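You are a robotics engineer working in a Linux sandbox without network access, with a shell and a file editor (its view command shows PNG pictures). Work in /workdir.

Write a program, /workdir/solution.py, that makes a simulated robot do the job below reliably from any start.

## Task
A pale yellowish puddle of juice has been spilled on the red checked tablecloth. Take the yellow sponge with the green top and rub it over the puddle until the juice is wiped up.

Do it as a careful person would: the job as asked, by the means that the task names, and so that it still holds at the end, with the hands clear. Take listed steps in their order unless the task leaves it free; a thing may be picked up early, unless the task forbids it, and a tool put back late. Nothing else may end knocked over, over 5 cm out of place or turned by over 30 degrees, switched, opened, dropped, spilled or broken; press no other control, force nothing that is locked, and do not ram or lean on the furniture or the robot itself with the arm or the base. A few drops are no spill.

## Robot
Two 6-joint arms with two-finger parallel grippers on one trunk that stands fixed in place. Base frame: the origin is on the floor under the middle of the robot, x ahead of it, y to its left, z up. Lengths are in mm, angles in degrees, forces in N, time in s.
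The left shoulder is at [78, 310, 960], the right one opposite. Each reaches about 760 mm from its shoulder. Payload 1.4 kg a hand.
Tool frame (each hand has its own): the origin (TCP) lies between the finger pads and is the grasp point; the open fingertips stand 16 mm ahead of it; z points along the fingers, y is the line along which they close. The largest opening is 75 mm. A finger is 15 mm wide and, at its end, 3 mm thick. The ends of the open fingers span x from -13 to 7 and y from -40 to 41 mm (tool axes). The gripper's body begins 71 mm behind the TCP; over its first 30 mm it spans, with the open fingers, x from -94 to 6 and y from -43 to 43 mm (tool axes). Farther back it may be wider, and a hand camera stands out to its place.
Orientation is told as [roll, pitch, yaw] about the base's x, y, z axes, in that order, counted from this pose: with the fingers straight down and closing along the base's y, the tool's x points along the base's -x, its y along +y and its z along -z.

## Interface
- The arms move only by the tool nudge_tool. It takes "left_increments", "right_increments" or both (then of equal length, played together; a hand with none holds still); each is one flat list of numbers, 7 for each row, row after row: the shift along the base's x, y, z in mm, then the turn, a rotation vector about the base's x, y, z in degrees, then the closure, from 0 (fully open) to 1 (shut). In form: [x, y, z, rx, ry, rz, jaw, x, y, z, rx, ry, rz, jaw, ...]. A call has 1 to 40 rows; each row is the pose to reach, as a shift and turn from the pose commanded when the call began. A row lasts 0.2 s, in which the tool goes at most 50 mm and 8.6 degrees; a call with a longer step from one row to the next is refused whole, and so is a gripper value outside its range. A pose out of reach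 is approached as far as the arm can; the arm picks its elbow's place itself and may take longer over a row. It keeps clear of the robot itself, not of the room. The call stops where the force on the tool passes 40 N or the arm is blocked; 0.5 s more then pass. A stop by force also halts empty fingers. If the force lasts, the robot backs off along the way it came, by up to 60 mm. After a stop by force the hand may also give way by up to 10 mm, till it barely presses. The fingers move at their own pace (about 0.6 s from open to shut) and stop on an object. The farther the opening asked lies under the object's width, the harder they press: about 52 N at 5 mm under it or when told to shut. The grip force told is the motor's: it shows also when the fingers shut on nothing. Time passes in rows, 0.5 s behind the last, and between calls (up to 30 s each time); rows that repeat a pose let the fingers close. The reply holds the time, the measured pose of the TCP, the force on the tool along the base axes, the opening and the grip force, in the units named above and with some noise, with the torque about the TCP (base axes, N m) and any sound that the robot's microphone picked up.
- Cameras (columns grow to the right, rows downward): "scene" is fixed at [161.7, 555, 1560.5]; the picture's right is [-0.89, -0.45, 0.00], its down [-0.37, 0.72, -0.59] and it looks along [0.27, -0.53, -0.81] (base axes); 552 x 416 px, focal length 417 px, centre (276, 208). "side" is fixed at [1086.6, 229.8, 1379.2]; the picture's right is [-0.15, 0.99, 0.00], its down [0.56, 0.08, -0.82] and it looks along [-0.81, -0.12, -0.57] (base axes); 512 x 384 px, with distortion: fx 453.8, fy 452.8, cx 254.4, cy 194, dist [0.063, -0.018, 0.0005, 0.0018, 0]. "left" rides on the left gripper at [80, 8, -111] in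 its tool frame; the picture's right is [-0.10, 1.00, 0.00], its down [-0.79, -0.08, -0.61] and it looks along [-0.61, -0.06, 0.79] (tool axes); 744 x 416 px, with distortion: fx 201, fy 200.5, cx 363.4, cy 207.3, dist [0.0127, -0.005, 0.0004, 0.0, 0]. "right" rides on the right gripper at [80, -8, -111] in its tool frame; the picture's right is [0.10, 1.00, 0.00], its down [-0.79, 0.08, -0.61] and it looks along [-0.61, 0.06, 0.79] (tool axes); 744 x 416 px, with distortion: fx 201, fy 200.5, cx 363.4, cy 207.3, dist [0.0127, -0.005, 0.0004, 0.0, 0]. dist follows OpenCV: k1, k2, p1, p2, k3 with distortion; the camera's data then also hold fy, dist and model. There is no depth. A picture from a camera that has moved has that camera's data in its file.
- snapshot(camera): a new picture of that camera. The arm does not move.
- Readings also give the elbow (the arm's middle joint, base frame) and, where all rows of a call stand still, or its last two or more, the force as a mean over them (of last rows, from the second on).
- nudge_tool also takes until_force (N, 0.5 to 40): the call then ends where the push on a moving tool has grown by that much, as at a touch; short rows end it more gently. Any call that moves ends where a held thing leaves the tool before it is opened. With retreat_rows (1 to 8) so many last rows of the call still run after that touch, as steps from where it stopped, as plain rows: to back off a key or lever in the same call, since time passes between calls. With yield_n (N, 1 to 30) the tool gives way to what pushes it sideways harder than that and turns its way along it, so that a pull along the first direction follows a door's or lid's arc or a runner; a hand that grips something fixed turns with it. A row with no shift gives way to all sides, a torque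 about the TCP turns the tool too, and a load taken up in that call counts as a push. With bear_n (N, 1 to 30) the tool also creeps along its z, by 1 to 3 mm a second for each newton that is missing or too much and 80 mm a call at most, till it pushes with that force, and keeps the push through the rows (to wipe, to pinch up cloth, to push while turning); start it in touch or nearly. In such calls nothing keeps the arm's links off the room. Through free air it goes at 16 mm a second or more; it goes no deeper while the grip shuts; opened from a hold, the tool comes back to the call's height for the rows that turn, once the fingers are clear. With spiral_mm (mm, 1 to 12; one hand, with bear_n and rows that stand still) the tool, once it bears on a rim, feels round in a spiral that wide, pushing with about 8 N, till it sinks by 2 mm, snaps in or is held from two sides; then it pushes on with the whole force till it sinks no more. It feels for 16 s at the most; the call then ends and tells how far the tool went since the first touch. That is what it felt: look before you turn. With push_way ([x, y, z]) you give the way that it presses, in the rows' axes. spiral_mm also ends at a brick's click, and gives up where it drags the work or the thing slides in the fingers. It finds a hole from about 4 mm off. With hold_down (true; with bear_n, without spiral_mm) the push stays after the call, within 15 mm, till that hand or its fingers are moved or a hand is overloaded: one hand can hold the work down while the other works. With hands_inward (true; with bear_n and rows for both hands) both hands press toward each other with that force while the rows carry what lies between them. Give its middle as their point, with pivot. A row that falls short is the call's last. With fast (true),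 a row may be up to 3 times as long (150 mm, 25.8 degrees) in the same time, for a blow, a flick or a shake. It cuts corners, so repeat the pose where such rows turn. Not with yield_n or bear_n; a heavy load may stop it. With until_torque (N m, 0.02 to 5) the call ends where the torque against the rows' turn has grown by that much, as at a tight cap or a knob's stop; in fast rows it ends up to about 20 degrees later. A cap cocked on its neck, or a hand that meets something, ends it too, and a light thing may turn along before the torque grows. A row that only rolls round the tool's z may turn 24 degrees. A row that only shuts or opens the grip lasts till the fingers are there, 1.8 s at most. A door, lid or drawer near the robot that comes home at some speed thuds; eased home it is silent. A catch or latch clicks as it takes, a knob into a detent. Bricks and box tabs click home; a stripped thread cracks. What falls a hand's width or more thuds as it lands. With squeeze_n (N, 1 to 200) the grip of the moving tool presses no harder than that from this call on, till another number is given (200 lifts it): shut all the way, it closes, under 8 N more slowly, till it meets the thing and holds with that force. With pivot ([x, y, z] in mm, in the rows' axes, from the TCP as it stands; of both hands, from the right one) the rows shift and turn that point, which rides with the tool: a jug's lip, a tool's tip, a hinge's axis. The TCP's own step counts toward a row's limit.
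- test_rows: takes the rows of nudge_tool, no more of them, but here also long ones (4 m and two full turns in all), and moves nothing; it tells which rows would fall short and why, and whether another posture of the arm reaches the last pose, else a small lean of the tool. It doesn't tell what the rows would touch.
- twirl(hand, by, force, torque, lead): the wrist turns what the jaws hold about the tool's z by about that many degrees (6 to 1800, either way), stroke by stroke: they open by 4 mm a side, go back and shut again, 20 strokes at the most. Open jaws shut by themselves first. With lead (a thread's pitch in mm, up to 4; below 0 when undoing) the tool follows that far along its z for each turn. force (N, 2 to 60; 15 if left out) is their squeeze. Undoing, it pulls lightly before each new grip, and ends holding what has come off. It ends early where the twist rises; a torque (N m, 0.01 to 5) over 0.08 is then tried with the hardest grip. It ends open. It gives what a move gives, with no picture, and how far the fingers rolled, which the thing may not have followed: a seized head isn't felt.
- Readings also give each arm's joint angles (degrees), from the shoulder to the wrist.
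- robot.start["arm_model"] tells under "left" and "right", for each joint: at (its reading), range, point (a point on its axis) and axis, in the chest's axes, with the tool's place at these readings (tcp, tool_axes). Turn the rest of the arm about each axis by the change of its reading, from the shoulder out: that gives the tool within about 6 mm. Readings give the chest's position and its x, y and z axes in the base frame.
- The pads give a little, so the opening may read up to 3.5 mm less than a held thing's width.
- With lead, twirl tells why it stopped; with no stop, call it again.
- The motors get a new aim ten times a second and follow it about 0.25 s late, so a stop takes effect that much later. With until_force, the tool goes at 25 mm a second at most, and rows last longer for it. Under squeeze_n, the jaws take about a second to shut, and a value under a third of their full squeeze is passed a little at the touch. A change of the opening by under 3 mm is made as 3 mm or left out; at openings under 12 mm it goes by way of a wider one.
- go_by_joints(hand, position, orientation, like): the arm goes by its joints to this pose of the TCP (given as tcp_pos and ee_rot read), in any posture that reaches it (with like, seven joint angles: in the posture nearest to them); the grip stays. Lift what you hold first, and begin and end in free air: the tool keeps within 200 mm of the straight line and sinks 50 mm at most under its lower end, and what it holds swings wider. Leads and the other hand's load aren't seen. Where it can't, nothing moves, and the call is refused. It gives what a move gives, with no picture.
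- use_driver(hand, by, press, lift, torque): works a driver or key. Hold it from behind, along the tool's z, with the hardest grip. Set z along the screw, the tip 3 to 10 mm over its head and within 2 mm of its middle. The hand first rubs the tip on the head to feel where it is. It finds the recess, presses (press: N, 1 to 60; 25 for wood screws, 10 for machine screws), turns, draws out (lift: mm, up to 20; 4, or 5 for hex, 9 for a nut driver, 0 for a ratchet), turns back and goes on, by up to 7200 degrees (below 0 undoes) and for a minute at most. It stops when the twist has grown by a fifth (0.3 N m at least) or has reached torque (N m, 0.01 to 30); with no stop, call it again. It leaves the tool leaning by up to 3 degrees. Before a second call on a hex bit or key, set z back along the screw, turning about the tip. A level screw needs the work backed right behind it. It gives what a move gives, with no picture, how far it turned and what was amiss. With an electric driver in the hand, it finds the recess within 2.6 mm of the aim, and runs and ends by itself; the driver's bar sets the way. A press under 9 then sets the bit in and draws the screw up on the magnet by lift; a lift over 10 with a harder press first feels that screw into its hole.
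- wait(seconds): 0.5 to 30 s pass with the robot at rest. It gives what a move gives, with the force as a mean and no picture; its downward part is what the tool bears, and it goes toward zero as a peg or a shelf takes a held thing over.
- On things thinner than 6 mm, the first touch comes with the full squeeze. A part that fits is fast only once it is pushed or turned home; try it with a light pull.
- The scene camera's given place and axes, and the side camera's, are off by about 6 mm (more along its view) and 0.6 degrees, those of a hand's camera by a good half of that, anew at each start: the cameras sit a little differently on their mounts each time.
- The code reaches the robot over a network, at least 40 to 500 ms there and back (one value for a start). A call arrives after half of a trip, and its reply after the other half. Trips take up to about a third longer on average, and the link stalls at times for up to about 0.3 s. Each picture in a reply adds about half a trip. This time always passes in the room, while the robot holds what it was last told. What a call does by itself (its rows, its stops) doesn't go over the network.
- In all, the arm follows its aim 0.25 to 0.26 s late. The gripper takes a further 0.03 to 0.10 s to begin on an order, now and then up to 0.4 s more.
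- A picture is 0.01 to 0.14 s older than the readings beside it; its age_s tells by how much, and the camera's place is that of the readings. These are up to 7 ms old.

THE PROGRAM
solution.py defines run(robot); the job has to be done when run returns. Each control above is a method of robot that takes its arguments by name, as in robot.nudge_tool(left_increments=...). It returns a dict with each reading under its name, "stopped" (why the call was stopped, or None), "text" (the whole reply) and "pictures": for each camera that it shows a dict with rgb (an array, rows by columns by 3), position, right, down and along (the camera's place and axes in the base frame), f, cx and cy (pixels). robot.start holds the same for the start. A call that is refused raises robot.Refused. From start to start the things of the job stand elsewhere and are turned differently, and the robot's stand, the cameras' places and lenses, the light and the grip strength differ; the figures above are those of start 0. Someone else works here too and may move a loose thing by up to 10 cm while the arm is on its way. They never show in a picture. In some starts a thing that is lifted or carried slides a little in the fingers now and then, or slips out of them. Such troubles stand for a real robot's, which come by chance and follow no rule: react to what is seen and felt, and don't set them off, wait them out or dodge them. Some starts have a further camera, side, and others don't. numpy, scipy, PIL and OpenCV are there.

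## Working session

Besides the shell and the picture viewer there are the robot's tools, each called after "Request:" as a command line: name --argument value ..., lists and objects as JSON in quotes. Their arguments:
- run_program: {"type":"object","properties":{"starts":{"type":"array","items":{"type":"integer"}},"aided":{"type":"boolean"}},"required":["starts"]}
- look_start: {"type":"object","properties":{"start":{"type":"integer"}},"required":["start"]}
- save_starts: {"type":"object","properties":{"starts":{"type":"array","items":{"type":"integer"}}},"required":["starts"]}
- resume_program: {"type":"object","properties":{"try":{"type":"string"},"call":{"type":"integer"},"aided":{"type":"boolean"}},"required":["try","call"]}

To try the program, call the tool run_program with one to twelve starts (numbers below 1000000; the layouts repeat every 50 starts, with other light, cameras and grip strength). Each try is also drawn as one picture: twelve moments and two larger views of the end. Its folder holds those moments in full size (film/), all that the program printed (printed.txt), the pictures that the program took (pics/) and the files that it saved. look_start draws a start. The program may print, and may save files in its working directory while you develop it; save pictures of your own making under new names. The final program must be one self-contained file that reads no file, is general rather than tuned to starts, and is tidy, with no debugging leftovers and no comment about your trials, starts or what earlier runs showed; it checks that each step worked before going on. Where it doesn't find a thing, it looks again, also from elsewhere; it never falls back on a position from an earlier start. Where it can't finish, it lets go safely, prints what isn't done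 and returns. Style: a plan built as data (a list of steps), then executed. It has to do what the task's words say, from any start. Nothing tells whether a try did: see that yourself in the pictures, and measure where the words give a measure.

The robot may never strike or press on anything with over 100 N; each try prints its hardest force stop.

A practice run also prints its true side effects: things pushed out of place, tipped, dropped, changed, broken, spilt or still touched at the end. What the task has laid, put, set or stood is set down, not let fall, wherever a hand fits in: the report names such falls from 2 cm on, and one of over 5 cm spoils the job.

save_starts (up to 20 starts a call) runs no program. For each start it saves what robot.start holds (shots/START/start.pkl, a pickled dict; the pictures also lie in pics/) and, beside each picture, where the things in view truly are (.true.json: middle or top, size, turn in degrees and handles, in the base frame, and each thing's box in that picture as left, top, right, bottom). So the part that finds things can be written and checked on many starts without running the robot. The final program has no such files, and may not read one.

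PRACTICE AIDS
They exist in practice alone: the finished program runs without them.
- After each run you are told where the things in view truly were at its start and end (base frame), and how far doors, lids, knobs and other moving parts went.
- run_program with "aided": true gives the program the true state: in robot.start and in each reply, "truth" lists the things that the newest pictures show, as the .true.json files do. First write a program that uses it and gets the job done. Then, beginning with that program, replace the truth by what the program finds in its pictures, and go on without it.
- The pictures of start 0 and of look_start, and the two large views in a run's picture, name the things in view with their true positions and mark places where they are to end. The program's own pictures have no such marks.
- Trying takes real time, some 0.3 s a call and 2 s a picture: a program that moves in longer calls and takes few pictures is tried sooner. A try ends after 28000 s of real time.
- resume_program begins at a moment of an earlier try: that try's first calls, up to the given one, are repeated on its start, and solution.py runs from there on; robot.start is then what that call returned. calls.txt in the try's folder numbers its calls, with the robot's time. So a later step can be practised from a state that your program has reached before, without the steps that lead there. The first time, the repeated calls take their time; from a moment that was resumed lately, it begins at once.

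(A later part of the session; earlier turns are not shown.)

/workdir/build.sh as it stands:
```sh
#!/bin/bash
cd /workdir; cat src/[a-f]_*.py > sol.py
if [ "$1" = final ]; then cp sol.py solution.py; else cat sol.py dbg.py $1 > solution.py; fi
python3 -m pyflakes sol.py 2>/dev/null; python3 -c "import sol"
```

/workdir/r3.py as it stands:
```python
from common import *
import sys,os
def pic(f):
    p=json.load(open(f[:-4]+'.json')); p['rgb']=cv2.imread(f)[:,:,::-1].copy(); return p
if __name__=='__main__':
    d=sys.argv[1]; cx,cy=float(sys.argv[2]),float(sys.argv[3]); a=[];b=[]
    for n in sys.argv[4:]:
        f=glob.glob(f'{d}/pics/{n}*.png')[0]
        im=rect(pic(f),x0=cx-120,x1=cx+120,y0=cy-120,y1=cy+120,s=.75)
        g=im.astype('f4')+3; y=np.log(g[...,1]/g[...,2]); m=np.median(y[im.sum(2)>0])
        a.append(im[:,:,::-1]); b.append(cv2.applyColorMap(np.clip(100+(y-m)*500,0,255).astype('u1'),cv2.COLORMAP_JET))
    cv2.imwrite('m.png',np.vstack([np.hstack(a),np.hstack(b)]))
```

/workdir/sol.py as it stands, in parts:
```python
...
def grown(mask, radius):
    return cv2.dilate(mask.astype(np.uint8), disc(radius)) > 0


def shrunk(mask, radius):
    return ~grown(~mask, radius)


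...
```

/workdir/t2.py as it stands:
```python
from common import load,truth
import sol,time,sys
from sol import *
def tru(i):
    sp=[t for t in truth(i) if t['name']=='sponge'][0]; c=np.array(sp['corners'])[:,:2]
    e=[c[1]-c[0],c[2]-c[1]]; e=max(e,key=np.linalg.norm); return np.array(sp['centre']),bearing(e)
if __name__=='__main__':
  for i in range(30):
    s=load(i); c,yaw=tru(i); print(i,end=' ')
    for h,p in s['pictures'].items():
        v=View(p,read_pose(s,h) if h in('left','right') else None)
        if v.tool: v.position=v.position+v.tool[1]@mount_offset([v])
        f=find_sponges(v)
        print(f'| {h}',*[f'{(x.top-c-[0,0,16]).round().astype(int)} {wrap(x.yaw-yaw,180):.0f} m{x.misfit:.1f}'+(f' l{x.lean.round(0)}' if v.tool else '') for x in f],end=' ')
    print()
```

```bash
cd /workdir && cat src/f_job.py; cat dbg.py; cat t6.py; cat t7.py
```

```text
# --------------------------------------------------------------------- job

# action: the name of a method of Job
Step = namedtuple("Step", "action arguments", defaults=[()])


class Job:
    """What is known of the table, and the steps that the plan is made of."""

    def __init__(self, robot):
        self.rig = Rig(robot)
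        self.wiper = None           # the hand nearest to the puddle
        self.puddle = None          # cells where the juice lay at first
        self.juice = None           # cells that are still to be wiped
        self.things = None          # cells that the sponge has to keep off
        self.bare = None            # cells where it can be laid
        self.sponge = None          # where it lay when it was last seen
        self.places = {}            # "home", where it was first taken from, and "handover"
        self.grasp = None
        self.wipes = 0

    # Looking

    def survey(self):
        """Bring the hands out of the way, then find the juice and the sponge."""
        for hand in PARK:
            self.rig.park(hand)
        if self.puddle is None:
            self.find_puddle()
        self.find_sponge()

    def looks(self):
        """Sets of pictures: from the fixed cameras, then from hands sent over the table."""
        rig = self.rig
        yield [rig.look(camera) for camera in rig.fixed_cameras]
        for hand, y in LOOKOUTS:
            rig.move(hand, np.array([370.0, y, TABLE_Z + 170]), tool_axes(0, 20))
            view = rig.look(hand, calibrate=True)
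            rig.park(hand)
            yield [view]

    def look_down_on(self, cells):
        """Map these cells from close by with the empty wiping hand, if it gets there."""
        rig, hand, middle = self.rig, self.wiper, GRID[cells].mean(0)
        yaw = rig.arms[hand].outward(middle)
        for tilt, short in ((20, 25), (25, 25), (30, 35), (35, 50), (35, 80)):
            position, tool = middle - short * heading(yaw) + 105 * UP, tool_axes(yaw, tilt)
            if rig.arms[hand].reaches(position, tool):
                rig.move(hand, position, tool)
                view = rig.look(hand, calibrate=True)
                rig.park(hand)
                return [TableMap(view)]
        return []

    def find_puddle(self):
        """Find a puddle that two pictures agree on, and map the table round it."""
        tables = []
        for views in self.looks():
            tables += [TableMap(view) for view in views]
            found = [puddle for table in tables for puddle in table.puddles()]
            if not found:
                continue
            largest = max(found, key=lambda puddle: puddle[0])[1]
            middle = GRID[largest].mean(0)
            self.wiper = min(PARK, key=lambda hand: flat_distance(self.rig.arms[hand].points[0], middle))
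            tables += self.look_down_on(largest)
            parts = [cells for table in tables for _, cells in table.puddles() if (cells & largest).any()]
            if len(parts) > 1:
                self.map_table(tables, np.any(parts, axis=0))
                return
        raise Setback("no puddle was found")

    def map_table(self, tables, core):
        runs = [patch for table in tables for patch in patches(table.specks & grown(core, 36))
                if (patch & core).any()]
        self.puddle = self.juice = np.any([core, *runs], axis=0)
        self.things = np.any([table.marks for table in tables], axis=0) & ~grown(self.puddle, 16)
        cloth = np.any([table.cloth | table.sponge for table in tables], axis=0)
        self.bare = grown(shrunk(grown(cloth, 10), 20), 10) & ~self.puddle & ~self.things

    def find_sponge(self):
        """Find the sponge, and keep an earlier close measurement that agrees."""
        for views in self.looks():
            found = [sponge for view in views for sponge in find_sponges(view)]
            if found:
                best = min(found, key=lambda sponge: sponge.misfit)
                alike = [sponge.top for sponge in found if flat_distance(sponge.top, best.top) < 45]
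                place = place_at(np.mean(alike, axis=0), best.yaw)
                if self.sponge is None or not same_place(place, self.sponge, 35, 10):
                    self.sponge = place
                return
        raise Setback("the sponge was not found")

    def measure_sponge(self, hand, calibrate=False):
        """The sponge's place as this hand has to read to get there."""
        view = self.rig.look(hand, calibrate)
        found = [sponge for sponge in find_sponges(view) if flat_distance(sponge.top, self.sponge) < 170]
        if not found:
            raise Setback(f"the {hand} hand does not see the sponge")
        sponge, tcp = min(found, key=lambda sponge: sponge.misfit), view.tool[0]
        top = tcp + turn([*sponge.lean, 0]).T @ (sponge.top - tcp)
        nominal = TABLE_Z + SPONGE_H
        return place_at(top, sponge.yaw, nominal + np.clip(0.8 * (top[2] - nominal), -10, 12))

    def check_hold(self, hand):
        if not (self.rig.grips(hand) and sits_well(self.rig.look(hand), self.grasp)):
            raise Setback(f"the sponge does not sit in the {hand} hand")

    # Planning

    def lanes(self):
        lanes = plan_lanes(self.rig.arms[self.wiper], self.juice, self.things)
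        if not lanes:
            raise Setback("the sponge cannot be brought to the juice")
        return lanes

    def carrier(self, places):
        """The hand that serves these places best, and at what cost."""
        costs = {hand: route_cost(arm, places) for hand, arm in self.rig.arms.items()}
        hand = min(costs, key=costs.get)
        return hand, costs[hand]

    def handover_place(self, home, strokes):
        """A place on bare cloth beside the puddle that suits both the wiping hand and a carrier."""
        arm, middle = self.rig.arms[self.wiper], GRID[self.puddle].mean(0)
        side = -np.sign(arm.points[0, 1])
        room = clearance(~self.bare)
        best, least = None, np.inf
        for nearer, aside, yaw in product((10, 35, 60, 85), (130, 160, 190, 220), (-15, 10, 35)):
            place = place_at(middle + [-nearer, side * aside, 0], side * yaw)
            space = at_points(room, np.array([place]))[0]
            cost = route_cost(arm, [*strokes, place]) if space > 62 else np.inf
            cost += (max(100 - space, 0) / 25) ** 2
            if cost < least:
                cost += self.carrier([home, self.sponge, place])[1]
            if cost < least:
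                best, least = place, cost
        return best

    def fetch(self, hand, goals):
        idle, = set(PARK) - {hand}
        return [Step("park", (idle,)), Step("pick_up", (hand, goals))]

    def transfer(self, source, name, target):
        hand, _ = self.carrier([source, target])
        return self.fetch(hand, [target]) + [Step("lay_down", (hand, name))]

    def plan(self):
        """The steps that lead from the present state to the end of the job."""
        steps, lying = [], self.sponge
        home = self.places.get("home", lying)
        if self.juice.any() and self.wipes < MOST_WIPES:
            arm, rest, target = self.rig.arms[self.wiper], "home", home
            strokes = [lane[end] for lane in self.lanes() for end in (0, len(lane) // 2, -1)]
            if route_cost(arm, [*strokes, lying, home]) > route_cost(arm, strokes) + 1.5:
                handover = self.handover_place(home, strokes)
                if handover is not None:
                    rest, target = "handover", handover
                    self.places[rest] = target
            if route_cost(arm, [*strokes, lying, target]) > route_cost(arm, [*strokes, target]) + 1.5:
                steps += self.transfer(lying, rest, target)
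            steps += self.fetch(self.wiper, [*strokes, target])
            steps += [Step("wipe"), Step("lay_down", (self.wiper, rest)), Step("check_cloth")]
            lying = target
        if not same_place(lying, home, 30, 18):
            steps += self.transfer(lying, "home", home)
        return steps + [Step("park", (hand,)) for hand in PARK]

    # Steps

    def park(self, hand):
        self.rig.park(hand)

    def hover(self, hand, goals):
        """Home in on the sponge, look by look, for a grasp that also reaches the goals; give its pose."""
        rig, arm = self.rig, self.rig.arms[hand]
        stages = [(45, 60), (58, 0), (HOVER, 0)]  # height over the grasp, way back along the fingers
        stage, steady = 0, False
        for _ in range(12):
            self.grasp = best_grasp(arm, [self.sponge, *goals])
            if self.grasp is None:
                raise Setback(f"the sponge lies out of the {hand} hand's reach")
            position, tool = reached_pose(arm, self.grasp, self.sponge)
            here, axes = rig.pose(hand)
            askew = np.linalg.norm(turn_vector(tool @ axes.T))
            if stage == len(stages) and steady and flat_distance(here, position) < 12 and askew < 4:
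                return position
            stage = 0 if askew > 20 else min(stage, len(stages) - 1)
            height, behind = stages[stage]
            rig.move(hand, position + height * UP - behind * tool[:, 2], tool, step=12 if stage else 25)
            expected, self.sponge = self.sponge, self.measure_sponge(hand, calibrate=stage == 0)
            steady = same_place(self.sponge, expected, 5, 4) and abs(self.sponge.z - expected.z) < 4
            stage = stage + 1 if same_place(self.sponge, expected, 20 if stage else 50, 15) else 0
        raise Setback(f"the {hand} hand did not settle over the sponge")

    def pick_up(self, hand, goals):
        position = self.hover(hand, goals)
        self.places.setdefault("home", self.sponge)
        self.rig.lower_to(hand, position)
        self.rig.set_opening(hand, GRIP_WIDTH)
        self.check_hold(hand)
        self.lift(hand)

    def lift(self, hand):
        self.rig.rise_to(hand, self.rig.pose(hand)[0][2] + CARRY)
        self.check_hold(hand)

    def bring_down(self, hand, position, tool):
        self.rig.move(hand, position + CARRY * UP, tool, step=15)
        self.check_hold(hand)
        self.rig.move(hand, position + 14 * UP, step=8)
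        self.rig.move(hand, position + 6 * UP, step=6)
        self.rig.touch_down(hand)

    def wipe(self):
        """Rub to and fro along the lanes, toward the robot and out again, with a light, even drag."""
        rig, hand, lanes = self.rig, self.wiper, self.lanes()
        self.bring_down(hand, *grasp_pose(self.grasp, lanes[0][0]))
        sent = rig.pose(hand)[0]
        for count, lane in enumerate(lanes + lanes[::-1]):
            points = [grasp_pose(self.grasp, place)[0] for place in lane[::-1 if count % 2 else 1]]
            rig.play(hand, [[*(point - sent)[:2], 0, 0, 0, 0] for point in points], step=12)
            sent = points[-1]
            self.check_hold(hand)
            trail = flat_distance(rig.pose(hand)[0], sent)
            if not DRAG[0] < trail < DRAG[1]:
                rig.shift(hand, (4 if trail > DRAG[0] else -3) * UP)
        self.wipes += 1
        self.lift(hand)

    def lay_down(self, hand, name):
        place = self.places[name]
        pose = reached_pose(self.rig.arms[hand], self.grasp, place)
        if pose is None:
            raise Setback(f"the {hand} hand cannot lay the sponge at its {name} place")
        self.bring_down(hand, *pose)
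        self.rig.set_opening(hand, OPENING)
        self.sponge = place
        self.rig.rise_to(hand, TABLE_Z + 90)
        self.sponge = self.measure_sponge(hand)
        if not same_place(self.sponge, place, 30, 18):
            raise Setback(f"the sponge does not lie at its {name} place")

    def check_cloth(self):
        """Look for juice where the puddle was and round it."""
        tables = self.look_down_on(self.puddle)
        tables += [TableMap(self.rig.look(camera)) for camera in self.rig.fixed_cameras]
        watched = grown(self.puddle, 50) & ~grown(self.things, 14)
        self.juice = np.any([table.specks for table in tables], axis=0) & watched
        if self.juice.any():
            raise Setback("some juice is left")

    # Giving up a step, or the job

    def let_go(self):
        """Set the sponge down where it is, if it is held, and take the hands away."""
        rig = self.rig
        for hand in PARK:
            moves = [(rig.touch_down, ())] if rig.grips(hand) else []
            if rig.opening[hand] < OPENING:
                moves.append((rig.set_opening, (OPENING,)))
            for move, arguments in moves + [(rig.park, ())]:
                try:
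                    move(hand, *arguments)
                except (Setback, rig.robot.Refused) as trouble:
                    print(f"While letting go: {trouble}")

    def undone(self):
        left = []
        if self.juice is None or self.juice.any():
            left.append("the juice is not all wiped up")
        if "home" in self.places and not same_place(self.sponge, self.places["home"], 30, 18):
            left.append("the sponge is not back in its place")
        return left


def run(robot):
    job = Job(robot)
    for _ in range(MOST_ATTEMPTS):
        try:
            job.survey()
            for step in job.plan():
                getattr(job, step.action)(*step.arguments)
            break
        except (Setback, robot.Refused) as trouble:
            print(f"Setback: {trouble}")
            job.let_go()
    undone = job.undone()
    print("Not done: " + "; ".join(undone) if undone else "Done: the juice is wiped up and the sponge is put back")


# ---- development only
import time as _t, pickle as _pk
def _fmt(a):
    if isinstance(a,np.ndarray): return str(a.round(1).tolist()) if a.size<7 else '..'
    if isinstance(a,Place): return f'P({a.x:.0f},{a.y:.0f},{a.z:.1f},{a.yaw:.0f})'
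    if isinstance(a,list): return '['+','.join(_fmt(x) for x in a[-1:])+']'
    if isinstance(a,float): return f'{a:.1f}'
    return str(a)
def _trace(cls,name,state=False):
    f=getattr(cls,name)
    def g(self,*a,**k):
        t=_t.process_time()
        try: r=f(self,*a,**k); return r
        except Exception: r='EXC'; raise
        finally:
            rig=getattr(self,'rig',self); s=''
            if state and a and a[0] in PARK:
                R=rig.readings; h=a[0]; s=f"@{R[h+'_tcp_pos']} {R[h+'_ee_rot']} F{R[h+'_wrist_force']} g{R[h+'_grip_width']}/{R[h+'_grip_force']}"
            if name=='check_hold': s+=f' {np.round(getattr(sits_well,"shares",0),2)} {self.grasp}'
            if name=='plan' and r!='EXC': r=' '.join(x.action+'('+','.join(_fmt(y) for y in x.arguments)+')' for x in r)
            if name=='find_sponge': r=self.sponge
            if name in('find_puddle','check_cloth') and self.juice is not None:
                r=(int(self.juice.sum()*4),GRID[self.juice].mean(0).round().tolist() if self.juice.any() else None)
                _pk.dump({k:np.packbits(getattr(self,k)) for k in('puddle','juice','things','bare')},open(f'{name}{self.wipes}.pkl','wb'))
            print(f"[{rig.readings.get('clock')}]",name,*[_fmt(x) for x in a],'->',_fmt(r) if r is not None else '',s,f'({_t.process_time()-t:.1f}s)' if _t.process_time()-t>1.5 else '',file=_log,flush=True)
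    setattr(cls,name,g)
_log=open('trace.txt','w')
for _n in 'find_puddle find_sponge measure_sponge check_hold plan pick_up wipe lay_down check_cloth let_go handover_place'.split(): _trace(Job,_n,_n=='check_hold')
for _n in 'move shift set_opening touch_down rise_to'.split(): _trace(Rig,_n,True)
_send=Rig.send
def _p(self,hand,legs,step):
    r=_send(self,hand,legs,step); R=self.readings
    if len(legs)>1: print('   stroke',R[hand+'_tcp_pos'],R[hand+'_ee_rot'],R[hand+'_wrist_force'],R[hand+'_grip_width'],R[hand+'_grip_force'],file=_log,flush=True)
    extra=[l for l in R['text'].split('\n') if not l.startswith(('left_','right_','chest','clock','left joints','right joints'))]
    if extra: print('   TEXT',extra,R[hand+'_grip_width'],R[hand+'_grip_force'],file=_log,flush=True)
    return r
Rig.send=_p
from t2 import *
import multiprocessing as mp
def f(i):
    class R:
        start=load(i)
        def snapshot(s,camera): return {'pictures':{camera:s.start['pictures'][camera]}}
    j=Job(R()); j.rig.park=lambda h:None
    j.look_down_on=lambda c: [TableMap(j.rig.look('side'))]
    t=time.time()
    try:
        j.survey(); t1=time.time(); p=j.plan()
    except Exception as e: return f'{i} EXC {e!r}',None
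    out=[]
    lying=j.sponge
    for s in p:
        if s.action=='pick_up':
            g=best_grasp(j.rig.arms[s.arguments[0]],[lying,*s.arguments[1]]); out.append(f'{s.arguments[0]}{tuple(g) if g else None}')
        if s.action=='lay_down': lying=j.places.get(s.arguments[1],j.sponge)
    im=np.zeros((*GRID.shape[:2],3),'u1'); im[j.bare]=(90,90,90); im[j.puddle]=(0,200,200); im[j.things]=(0,0,255)
    def box(p,c): cv2.polylines(im,[((scourer_points(np.array(p[:3]),p.yaw,(0,0))[:16,:2]-GRID[0,0,:2])/CELL)[:,::-1].astype('i4')],True,c)
    for l in j.lanes():
        for q in l: cv2.circle(im,tuple(((np.array(q[:2])-GRID[0,0,:2])/CELL)[::-1].astype(int).tolist()),1,(255,0,0),-1)
    box(j.lanes()[0][-1],(255,100,0)); box(j.lanes()[-1][0],(255,100,0)); box(j.sponge,(0,255,0))
    if 'handover' in j.places: box(j.places['handover'],(255,255,255))
    im=im[::-1,::-1][:,50:-60].copy(); cv2.putText(im,str(i),(5,20),0,.7,(255,255,255))
    return f"{i} pud {GRID[j.puddle].mean(0)[:2].round()} sp {np.round(j.sponge)} ho {np.round(j.places.get('handover',0))} {out} lanes {len(j.lanes())} t {t1-t:.1f} {time.time()-t1:.1f}",im
if __name__=='__main__':
    ims=[]
    for s,im in mp.Pool(2).imap(f,range(30)):
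        print(s,flush=True); ims.append(im if im is not None else np.zeros((290,410,3),'u1'))
    cv2.imwrite('m.png',np.vstack([np.hstack(ims[k:k+5]) for k in range(0,30,5)]))
# rectified views + tint + specks for the checks of a run
from r3 import *
import sol,re
from sol import *
def view(f):
    p=pic(f); v=View(p)
    if f.endswith(('right.png','left.png')):
        h=f[:-4].split('_')[-1]; off=np.array([80,8 if h=='left' else -8,-111.]); s=1 if h=='left' else -1
        A=np.array([[-.10*s,1,0],[-.79,-.08*s,-.61],[-.61,-.06*s,.79]]); R=turn(turn_vector(v.axes.T@A)); v.tool=(v.position-R@off,R)
    return v
def tiles(f,c,W=150):
    v=view(f); T=TableMap(v)
    i,j=((np.array(c)-GRID[0,0,:2])/CELL).astype(int); w=W//2; sl=np.s_[max(i-w,0):max(i-w,0)+2*w,j-w:j+w]
    im=cv2.remap(v.rgb,v.project(GRID).astype('f4'),None,1)[sl].clip(0,255).astype('u1')[:,:,::-1].copy()
    t=cv2.applyColorMap(np.clip(100+T.tint[sl]*1000,0,255).astype('u1'),cv2.COLORMAP_JET); t[~T.seen[sl]]=0
    m=im//2; m[T.marks[sl]]=(0,0,255); m[T.specks[sl]]=(0,255,255); m[T.sponge[sl]]=(0,255,0)
    o=cv2.resize(np.vstack([x[::-1,::-1] for x in(im,t,m)]),None,fx=1.4,fy=1.4); cv2.putText(o,f.split('/')[1][3:]+' '+f.split('/')[-1][:-4],(2,12),0,.45,(255,255,255)); return o
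def checks(d):
    fs=sorted(glob.glob(d+'/pics/*.png')); out=[]
    calls=[l.split() for l in open(d+'/calls.txt')]
    for k,f in enumerate(fs):
        if f.endswith('right.png') and k>3:
            v=view(f)
            if abs(v.tool[0][2]-868)<22 and v.tool[0][1]<-45 and abs(bearing(v.tool[0]-[60,-300,0])-tool_yaw(v.tool[1]))<4: out.append(k)
    return fs,out
def centre(d):
    return eval(re.search(r'find_puddle -> \(\d+, (\[.*?\])',open(d+'/trace.txt').read()).group(1))[:2]
if __name__=='__main__':
    rows=[]
    for d in sys.argv[1:]:
        fs,ks=checks(d); c=centre(d); sel=fs[4:ks[0]+1]+[f for k in ks[1:3] for f in fs[k:k+3]]
        r=[tiles(f,c) for f in sel[:9]]; r+=[r[0]*0]*(9-len(r)); rows.append(np.hstack(r))
    cv2.imwrite('m.png',np.vstack(rows))
```

```bash
cd /workdir && python3 - <<'E'
p='src/f_job.py'; s=open(p).read()
old="""        self.things = np.any([table.marks for table in tables], axis=0) & ~grown(self.puddle, 16)
"""
new="""        marks = np.any([table.marks for table in tables], axis=0) & ~grown(self.puddle, 16)
        clean = np.any([shrunk(table.cloth, 6) for table in tables], axis=0)
        self.things = marks & grown(shrunk(marks & ~clean, 4), 40)
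"""
assert old in s
open(p,'w').write(s.replace(old,new))
E
./build.sh && python3 t6.py
```

```text
0 pud [ 543. -156.] sp [519.   2. 792.  54.] ho 0 ['right(20, 0, 0)'] lanes 4 t 0.8 0.4
1 pud [499. -95.] sp [417. 227. 792. -49.] ho [489.  65. 792.  35.] ['left(10, 0, 0)', 'right(20, 0, 0)', 'left(10, 0, 0)'] lanes 4 t 0.7 11.9
2 pud [ 488. -140.] sp [434. 196. 792.  13.] ho [478.  20. 792. -15.] ['left(10, 0, 0)', 'right(20, 0, 0)', 'left(10, 0, 0)'] lanes 3 t 0.7 2.6
3 pud [ 483. -103.] sp [439. 138. 792.  11.] ho 0 ['right(30, 0, 0)'] lanes 3 t 0.7 0.4
4 pud [547. -46.] sp [563. 102. 792.  19.] ho 0 ['right(40, 4, 0)'] lanes 4 t 0.6 0.7
5 pud [593. -97.] sp [625.  51. 792. -11.] ho 0 ['rightNone'] lanes 3 t 0.5 2.9
6 pud [546. -51.] sp [455.  56. 792.  61.] ho 0 ['right(35, 0, 0)'] lanes 4 t 0.8 0.5
7 pud [ 591. -155.] sp [644.  11. 792.   4.] ho [581.   5. 792.  35.] ['left(40, -8, 8)', 'right(30, 0, 0)', 'left(40, -8, 8)'] lanes 4 t 0.8 7.9
8 pud [ 503. -154.] sp [509.  68. 792.  -1.] ho 0 ['right(30, 0, 0)'] lanes 3 t 0.5 0.3
9 pud [ 541. -154.] sp [541. 244. 792. -76.] ho [531.   6. 792. -15.] ['left(20, 0, 0)', 'right(25, 0, 0)', 'left(20, 0, 0)'] lanes 3 t 0.8 6.1
10 pud [ 541. -100.] sp [530. 277. 792.  54.] ho [506.  60. 792.  10.] ['left(10, 0, 0)', 'right(25, 0, 0)', 'left(10, 0, 0)'] lanes 3 t 0.8 6.9
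11 pud [500. -53.] sp [535.  74. 792. -51.] ho [465. 107. 792.  35.] ['left(20, 0, 0)', 'right(25, 0, 0)', 'left(20, 0, 0)'] lanes 4 t 0.6 10.1
12 pud [548. -60.] sp [556. 271. 792.  -2.] ho [488.  70. 792.  10.] ['left(10, 0, 0)', 'right(25, 0, 0)', 'left(10, 0, 0)'] lanes 3 t 0.8 8.7
13 pud [ 542. -103.] sp [479. 142. 792. -27.] ho [507.  57. 792.  10.] ['left(10, 0, 0)', 'right(25, 0, 0)', 'left(10, 0, 0)'] lanes 3 t 0.6 6.7
14 pud [594. -97.] sp [563.  73. 792. -59.] ho [559.  63. 792.  10.] ['left(20, 0, 0)', 'right(35, 0, 0)', 'left(20, 0, 0)'] lanes 4 t 0.6 4.9
15 pud [ 492. -109.] sp [448.  52. 792.   2.] ho 0 ['right(20, 0, 0)'] lanes 3 t 0.6 0.3
16 pud [ 548. -160.] sp [477.  13. 792. -12.] ho 0 ['right(20, 0, 0)'] lanes 3 t 0.6 0.2
17 pud [487. -99.] sp [526. 201. 792.  74.] ho [452.  61. 792. -15.] ['left(10, 0, 0)', 'right(20, 0, 0)', 'left(10, 0, 0)'] lanes 3 t 0.4 4.2
18 pud [538. -98.] sp [497. 279. 792.  57.] ho [503.  62. 792.  10.] ['left(10, 0, 0)', 'right(25, 0, 0)', 'left(10, 0, 0)'] lanes 3 t 0.4 5.5
19 pud [494. -97.] sp [459.  68. 792.  65.] ho 0 ['right(20, 0, 0)'] lanes 4 t 0.4 0.2
20 pud [541. -50.] sp [586. 222. 792.  48.] ho [506. 110. 792.  35.] ['left(20, 0, 0)', 'right(30, 0, 0)', 'left(20, 0, 0)'] lanes 3 t 0.4 4.9
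21 pud [543. -59.] sp [463. 378. 792.  54.] ho [508. 101. 792.  35.] ['left(10, 0, 0)', 'right(30, 0, 0)', 'left(10, 0, 0)'] lanes 3 t 0.5 4.2
22 pud [ 544. -101.] sp [445. 164. 792. -22.] ho [509.  59. 792.  10.] ['left(10, 0, 0)', 'right(25, 0, 0)', 'left(10, 0, 0)'] lanes 3 t 0.4 4.0
23 pud [591. -50.] sp [608. 171. 792. -26.] ho [556. 110. 792.  35.] ['left(25, 0, 0)', 'right(40, 0, 0)', 'left(25, 0, 0)'] lanes 3 t 0.3 3.6
24 pud [577. -51.] sp [617. 233. 792.  64.] ho [567. 109. 792.  35.] ['left(30, -4, 0)', 'right(40, 0, 0)', 'left(30, -4, 0)'] lanes 4 t 0.4 2.9
25 pud [595. -99.] sp [636. 300. 792.   1.] ho [560.  61. 792.  10.] ['left(25, 0, 0)', 'right(35, 0, 0)', 'left(25, 0, 0)'] lanes 3 t 0.3 2.8
26 pud [540. -50.] sp [434. 118. 792. -83.] ho 0 ['right(30, 0, 0)'] lanes 3 t 0.3 0.1
27 pud [ 596. -155.] sp [608. -25. 792.  22.] ho 0 ['right(35, 0, 0)'] lanes 4 t 0.3 0.2
28 pud [589. -56.] sp [512. 240. 792.  33.] ho [554. 104. 792.  35.] ['left(20, 0, 0)', 'right(40, 0, 0)', 'left(20, 0, 0)'] lanes 3 t 0.3 2.8
29 pud [ 539. -109.] sp [552. 191. 792. -43.] ho [529.  51. 792.  35.] ['left(20, 0, 0)', 'right(25, 0, 0)', 'left(20, 0, 0)'] lanes 3 t 0.3 3.7
```

View /workdir/m.png

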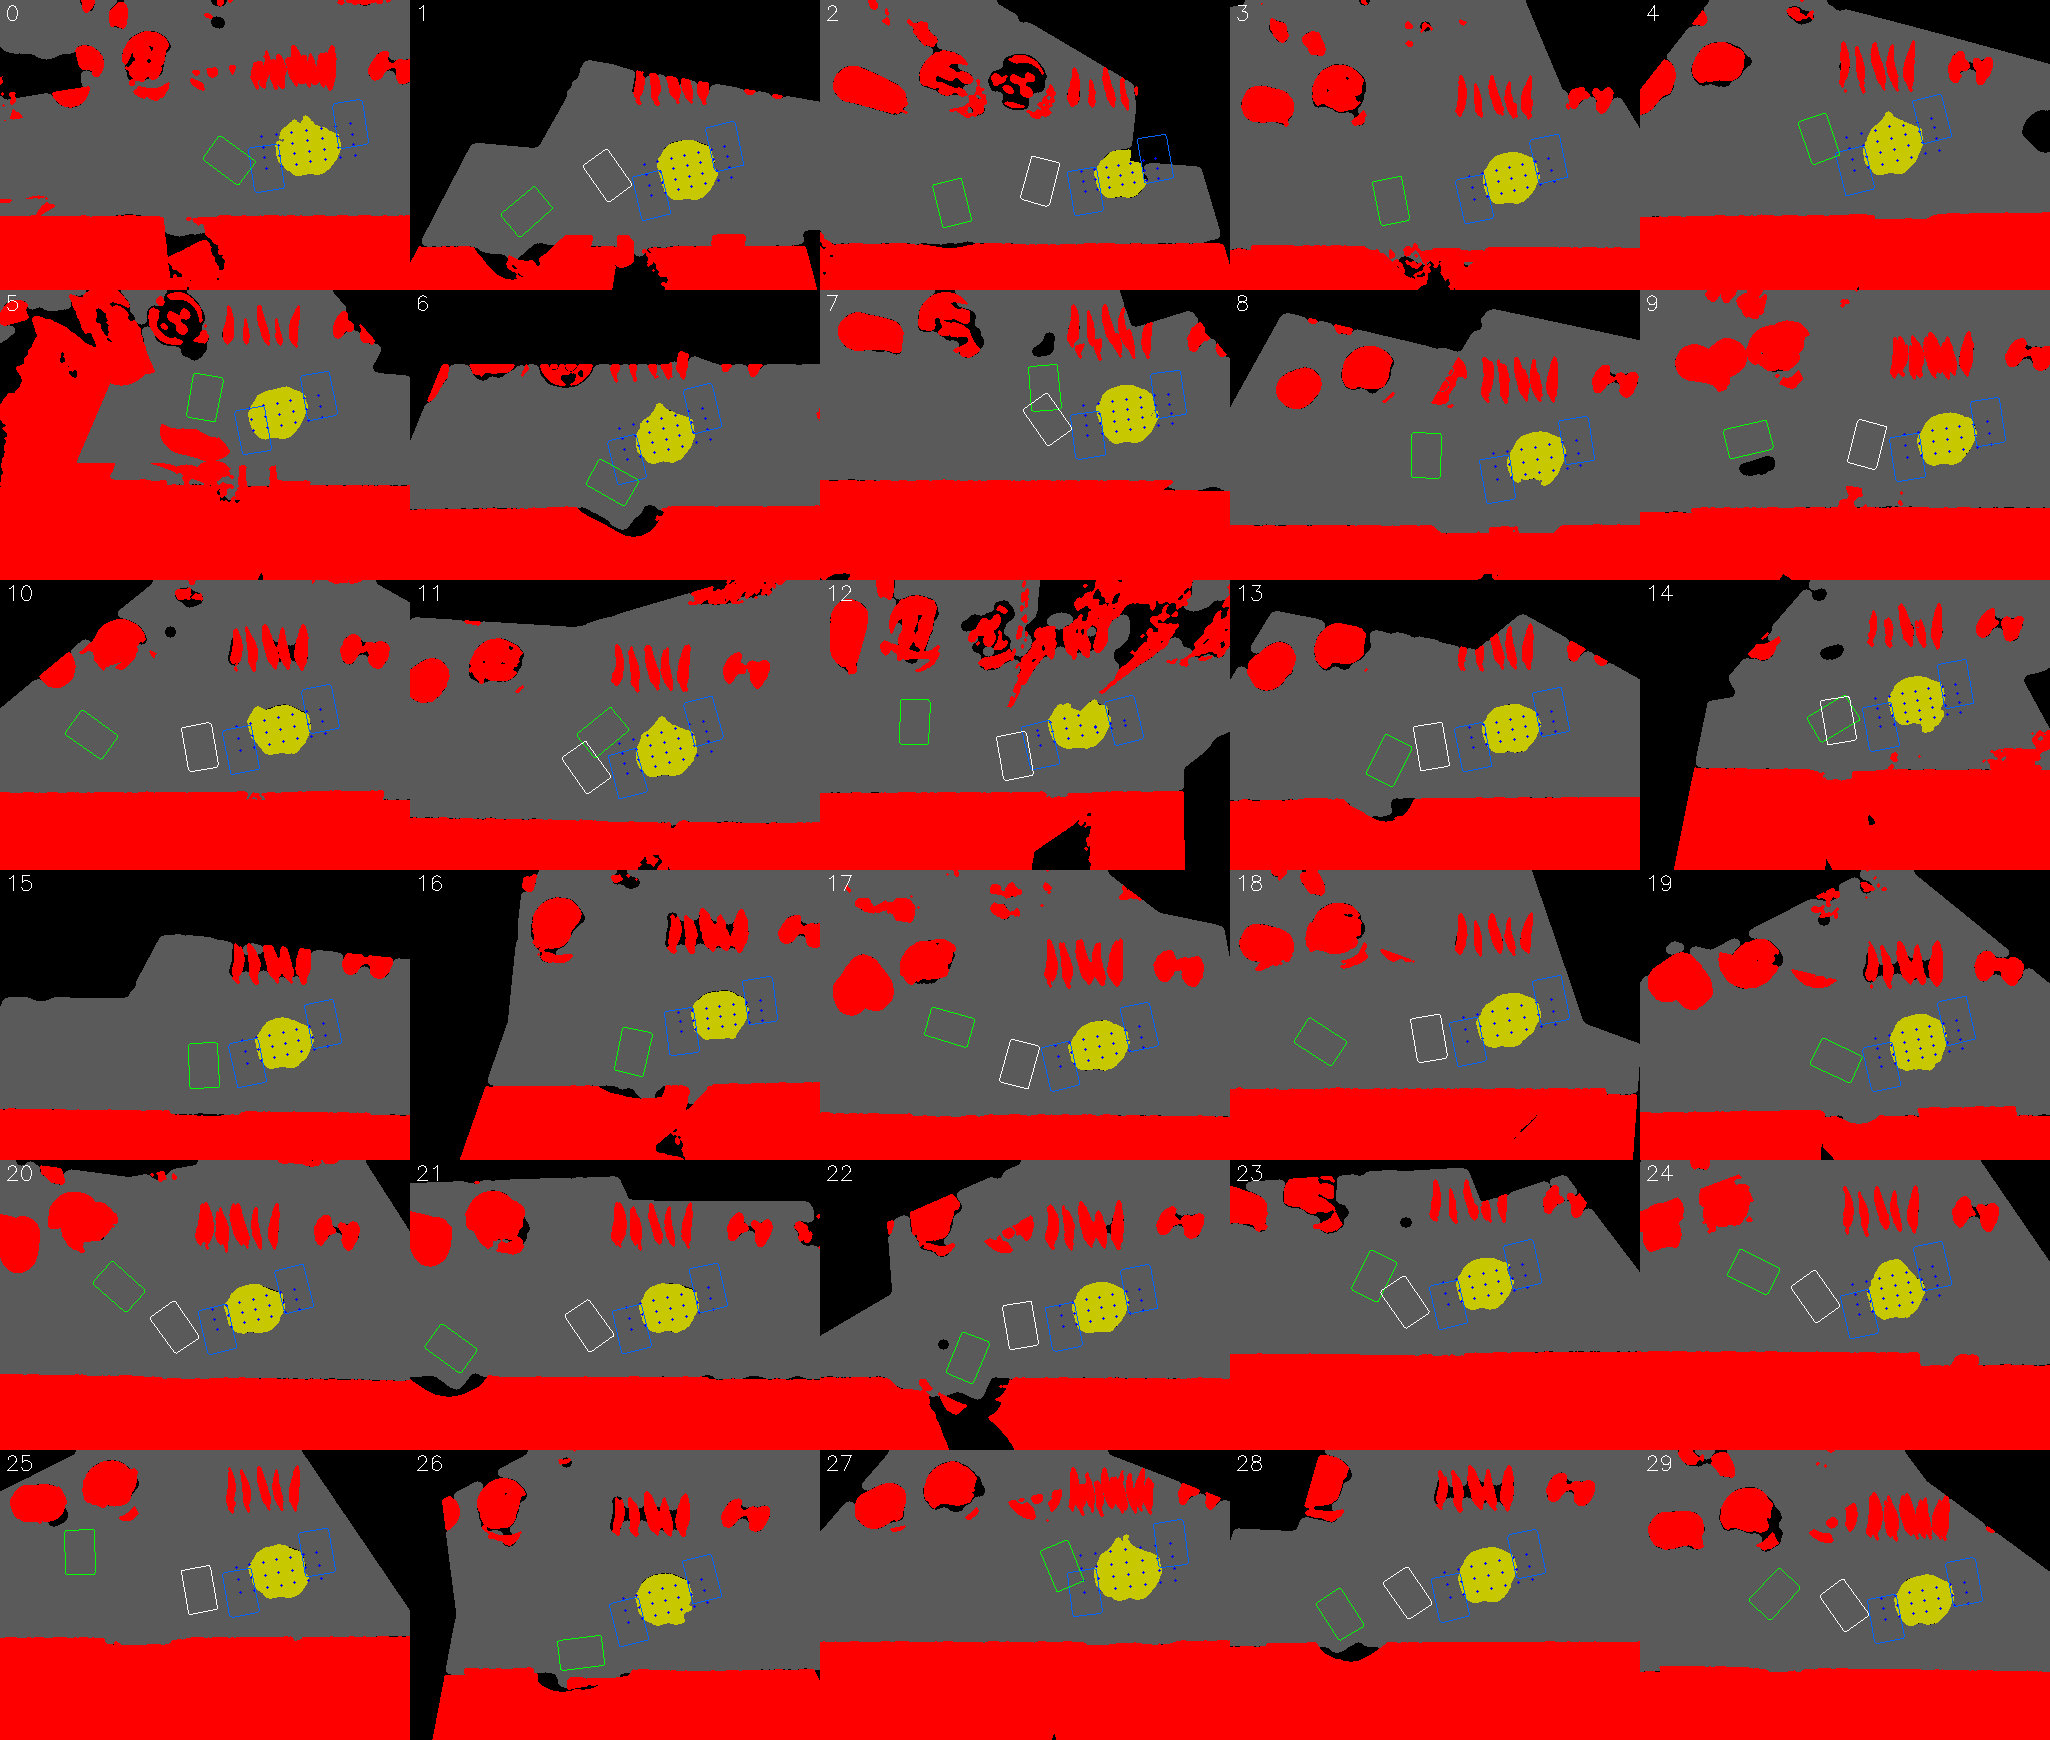

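Request:
run_program --starts '[5,7,12,14,24,27,0,4]'

```text
start 5: the program ran to its end; ended at 375 s after 258 calls; force stops 0; side effects: none; picture: runs/011_start5/film.png
truly, at the start (base frame, mm): sponge middle [619.0, 44.0, 776.0]; chilli middle [758.0, -135.0, 763.0], turned -89.0 degrees; chilli middle [759.0, -102.0, 764.0], turned -90.0 degrees; turmeric root middle [759.0, -234.0, 768.0], turned -90.0 degrees; turmeric root middle [748.0, -281.0, 768.0], turned -90.0 degrees
truly, at the end (base frame, mm): sponge middle [617.0, 43.0, 776.0]
Setback: the sponge does not lie at its handover place
Setback: some juice is left
Setback: some juice is left
Done: the juice is wiped up and the sponge is put back

start 7: the program ran to its end; ended at 184 s after 110 calls; force stops 0; side effects: none; picture: runs/011_start7/film.png
truly, at the start (base frame, mm): sponge middle [642.0, 13.0, 776.0]
truly, at the end (base frame, mm): sponge middle [635.0, 14.0, 776.0]
Done: the juice is wiped up and the sponge is put back

start 12: the program ran to its end; ended at 582 s after 445 calls; force stops 0; side effects: ginger dish was pushed out of place; turmeric dish was pushed out of place; candle was pushed out of place; sponge was laid on the spill, not wiped over it; picture: runs/011_start12/film.png
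truly, at the start (base frame, mm): sponge middle [547.0, 277.0, 776.0]
truly, at the end (base frame, mm): sponge middle [550.0, 278.0, 776.0]; empty jar middle [705.0, -335.0, 819.0], turned -90.0 degrees; candle middle [668.0, 552.0, 782.0], turned -105.0 degrees
Setback: some juice is left
Setback: some juice is left
Setback: some juice is left
Setback: the left arm stopped in row 10 (left hand): the held thing left the tool; the commanded pose is now the measured one
Setback: the left arm stopped in row 8 (left hand): the held thing left the tool; the commanded pose is now the measured one
Setback: the left arm stopped in row 9 (left hand): the held thing left the tool; the commanded pose is now the measured one
Setback: the left arm stopped in row 9 (left hand): the held thing left the tool; the commanded pose is now the measured one
Setback: some juice is left
Not done: the juice is not all wiped up

start 14: the program ran to its end; ended at 190 s after 115 calls; force stops 0; side effects: none; picture: runs/011_start14/film.png
truly, at the start (base frame, mm): sponge middle [565.0, 71.0, 776.0]
truly, at the end (base frame, mm): sponge middle [563.0, 72.0, 776.0]
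Done: the juice is wiped up and the sponge is put back

start 24: the program ran to its end; ended at 243 s after 125 calls; force stops 0; side effects: sponge tipped; sponge was laid on the spill, not wiped over it; picture: runs/011_start24/film.png
truly, at the start (base frame, mm): sponge middle [629.0, 237.0, 776.0]
truly, at the end (base frame, mm): sponge middle [624.0, 240.0, 793.0]
Setback: the sponge does not sit in the left hand
Setback: the left hand does not see the sponge
Setback: the left hand does not see the sponge
Setback: the left hand does not see the sponge
Setback: the left hand does not see the sponge
Setback: the left hand does not see the sponge
Setback: the left hand does not see the sponge
Setback: the left hand does not see the sponge
Setback: the left hand does not see the sponge
Setback: the left hand does not see the sponge
Setback: the left hand does not see the sponge
Setback: the left hand does not see the sponge
Setback: the left hand does not see the sponge
Setback: the left hand does not see the sponge
Not done: the juice is not all wiped up; the sponge is not back in its place

start 27: the program ran to its end; ended at 108 s after 62 calls; force stops 0; side effects: none; picture: runs/011_start27/film.png
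truly, at the start (base frame, mm): sponge middle [608.0, -22.0, 776.0]
truly, at the end (base frame, mm): sponge middle [610.0, -20.0, 776.0]
Done: the juice is wiped up and the sponge is put back

start 0: the program ran to its end; ended at 92 s after 62 calls; force stops 0; side effects: none; picture: runs/011_start0/film.png
truly, at the start (base frame, mm): sponge middle [524.0, 10.0, 776.0]; chilli middle [708.0, -185.0, 763.0], turned -89.0 degrees; turmeric root middle [709.0, -284.0, 768.0], turned -90.0 degrees; turmeric root middle [698.0, -331.0, 768.0], turned -90.0 degrees; chilli middle [709.0, -151.0, 764.0], turned -90.0 degrees; chilli middle [709.0, -123.0, 763.0], turned -95.0 degrees; white lid middle [705.0, -435.0, 875.0], turned -90.0 degrees; lemon wedge middle [721.0, 531.0, 770.0], turned -85.0 degrees; candle middle [690.0, 315.0, 782.0], turned -90.0 degrees; chilli middle [708.0, -84.0, 763.0], turned -93.0 degrees; lemon wedge middle [722.0, 577.0, 770.0], turned -98.0 degrees; empty jar middle [705.0, -435.0, 819.0], turned -90.0 degrees; chilli middle [709.0, -53.0, 764.0], turned -90.0 degrees; steel plate middle [740.0, 555.0, 770.0], turned -90.0 degrees; lemon wedge middle [752.0, 531.0, 771.0], turned -88.0 degrees; lemon wedge middle [753.0, 580.0, 771.0], turned -91.0 degrees
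truly, at the end (base frame, mm): sponge middle [526.0, 12.0, 776.0]; white lid middle [705.0, -435.0, 875.0], turned -90.0 degrees; empty jar middle [705.0, -435.0, 819.0], turned -90.0 degrees; turmeric root middle [698.0, -331.0, 768.0], turned -90.0 degrees
Done: the juice is wiped up and the sponge is put back

start 4: the program ran to its end; ended at 461 s after 239 calls; force stops 0; side effects: sponge tipped; sponge on the floor; picture: runs/011_start4/film.png
truly, at the start (base frame, mm): sponge middle [565.0, 98.0, 776.0]; turmeric slice middle [702.0, 170.0, 768.0], turned 120.0 degrees; turmeric slice middle [697.0, 136.0, 767.0], turned 50.0 degrees; ginger slice middle [699.0, 269.0, 768.0], turned -20.0 degrees; ginger slice middle [704.0, 297.0, 773.0], turned -170.0 degrees; ginger slice middle [702.0, 298.0, 768.0], turned -90.0 degrees; turmeric slice middle [719.0, 153.0, 773.0], turned -170.0 degrees; blue saucer middle [715.0, 145.0, 769.0], turned -90.0 degrees; turmeric slice middle [718.0, 150.0, 768.0], turned -90.0 degrees; white saucer middle [715.0, 280.0, 769.0], turned -90.0 degrees; ginger slice middle [727.0, 259.0, 767.0], turned 50.0 degrees; turmeric slice middle [726.0, 128.0, 769.0], turned -20.0 degrees; chilli middle [709.0, 47.0, 764.0], turned -90.0 degrees; ginger slice middle [733.0, 290.0, 768.0], turned 120.0 degrees; candle middle [690.0, 415.0, 782.0], turned -90.0 degrees
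truly, at the end (base frame, mm): white lid middle [705.0, -335.0, 875.0], turned -90.0 degrees; empty jar middle [705.0, -335.0, 819.0], turned -90.0 degrees
Setback: the right hand does not see the sponge
Setback: the sponge was not found
Setback: the sponge was not found
Setback: the sponge was not found
Setback: the sponge was not found
Setback: the sponge was not found
Setback: the sponge was not found
Setback: the sponge was not found
Setback: the sponge was not found
Setback: the sponge was not found
Setback: the sponge was not found
Setback: the sponge was not found
Setback: the sponge was not found
Setback: the sponge was not found
Not done: the juice is not all wiped up
```

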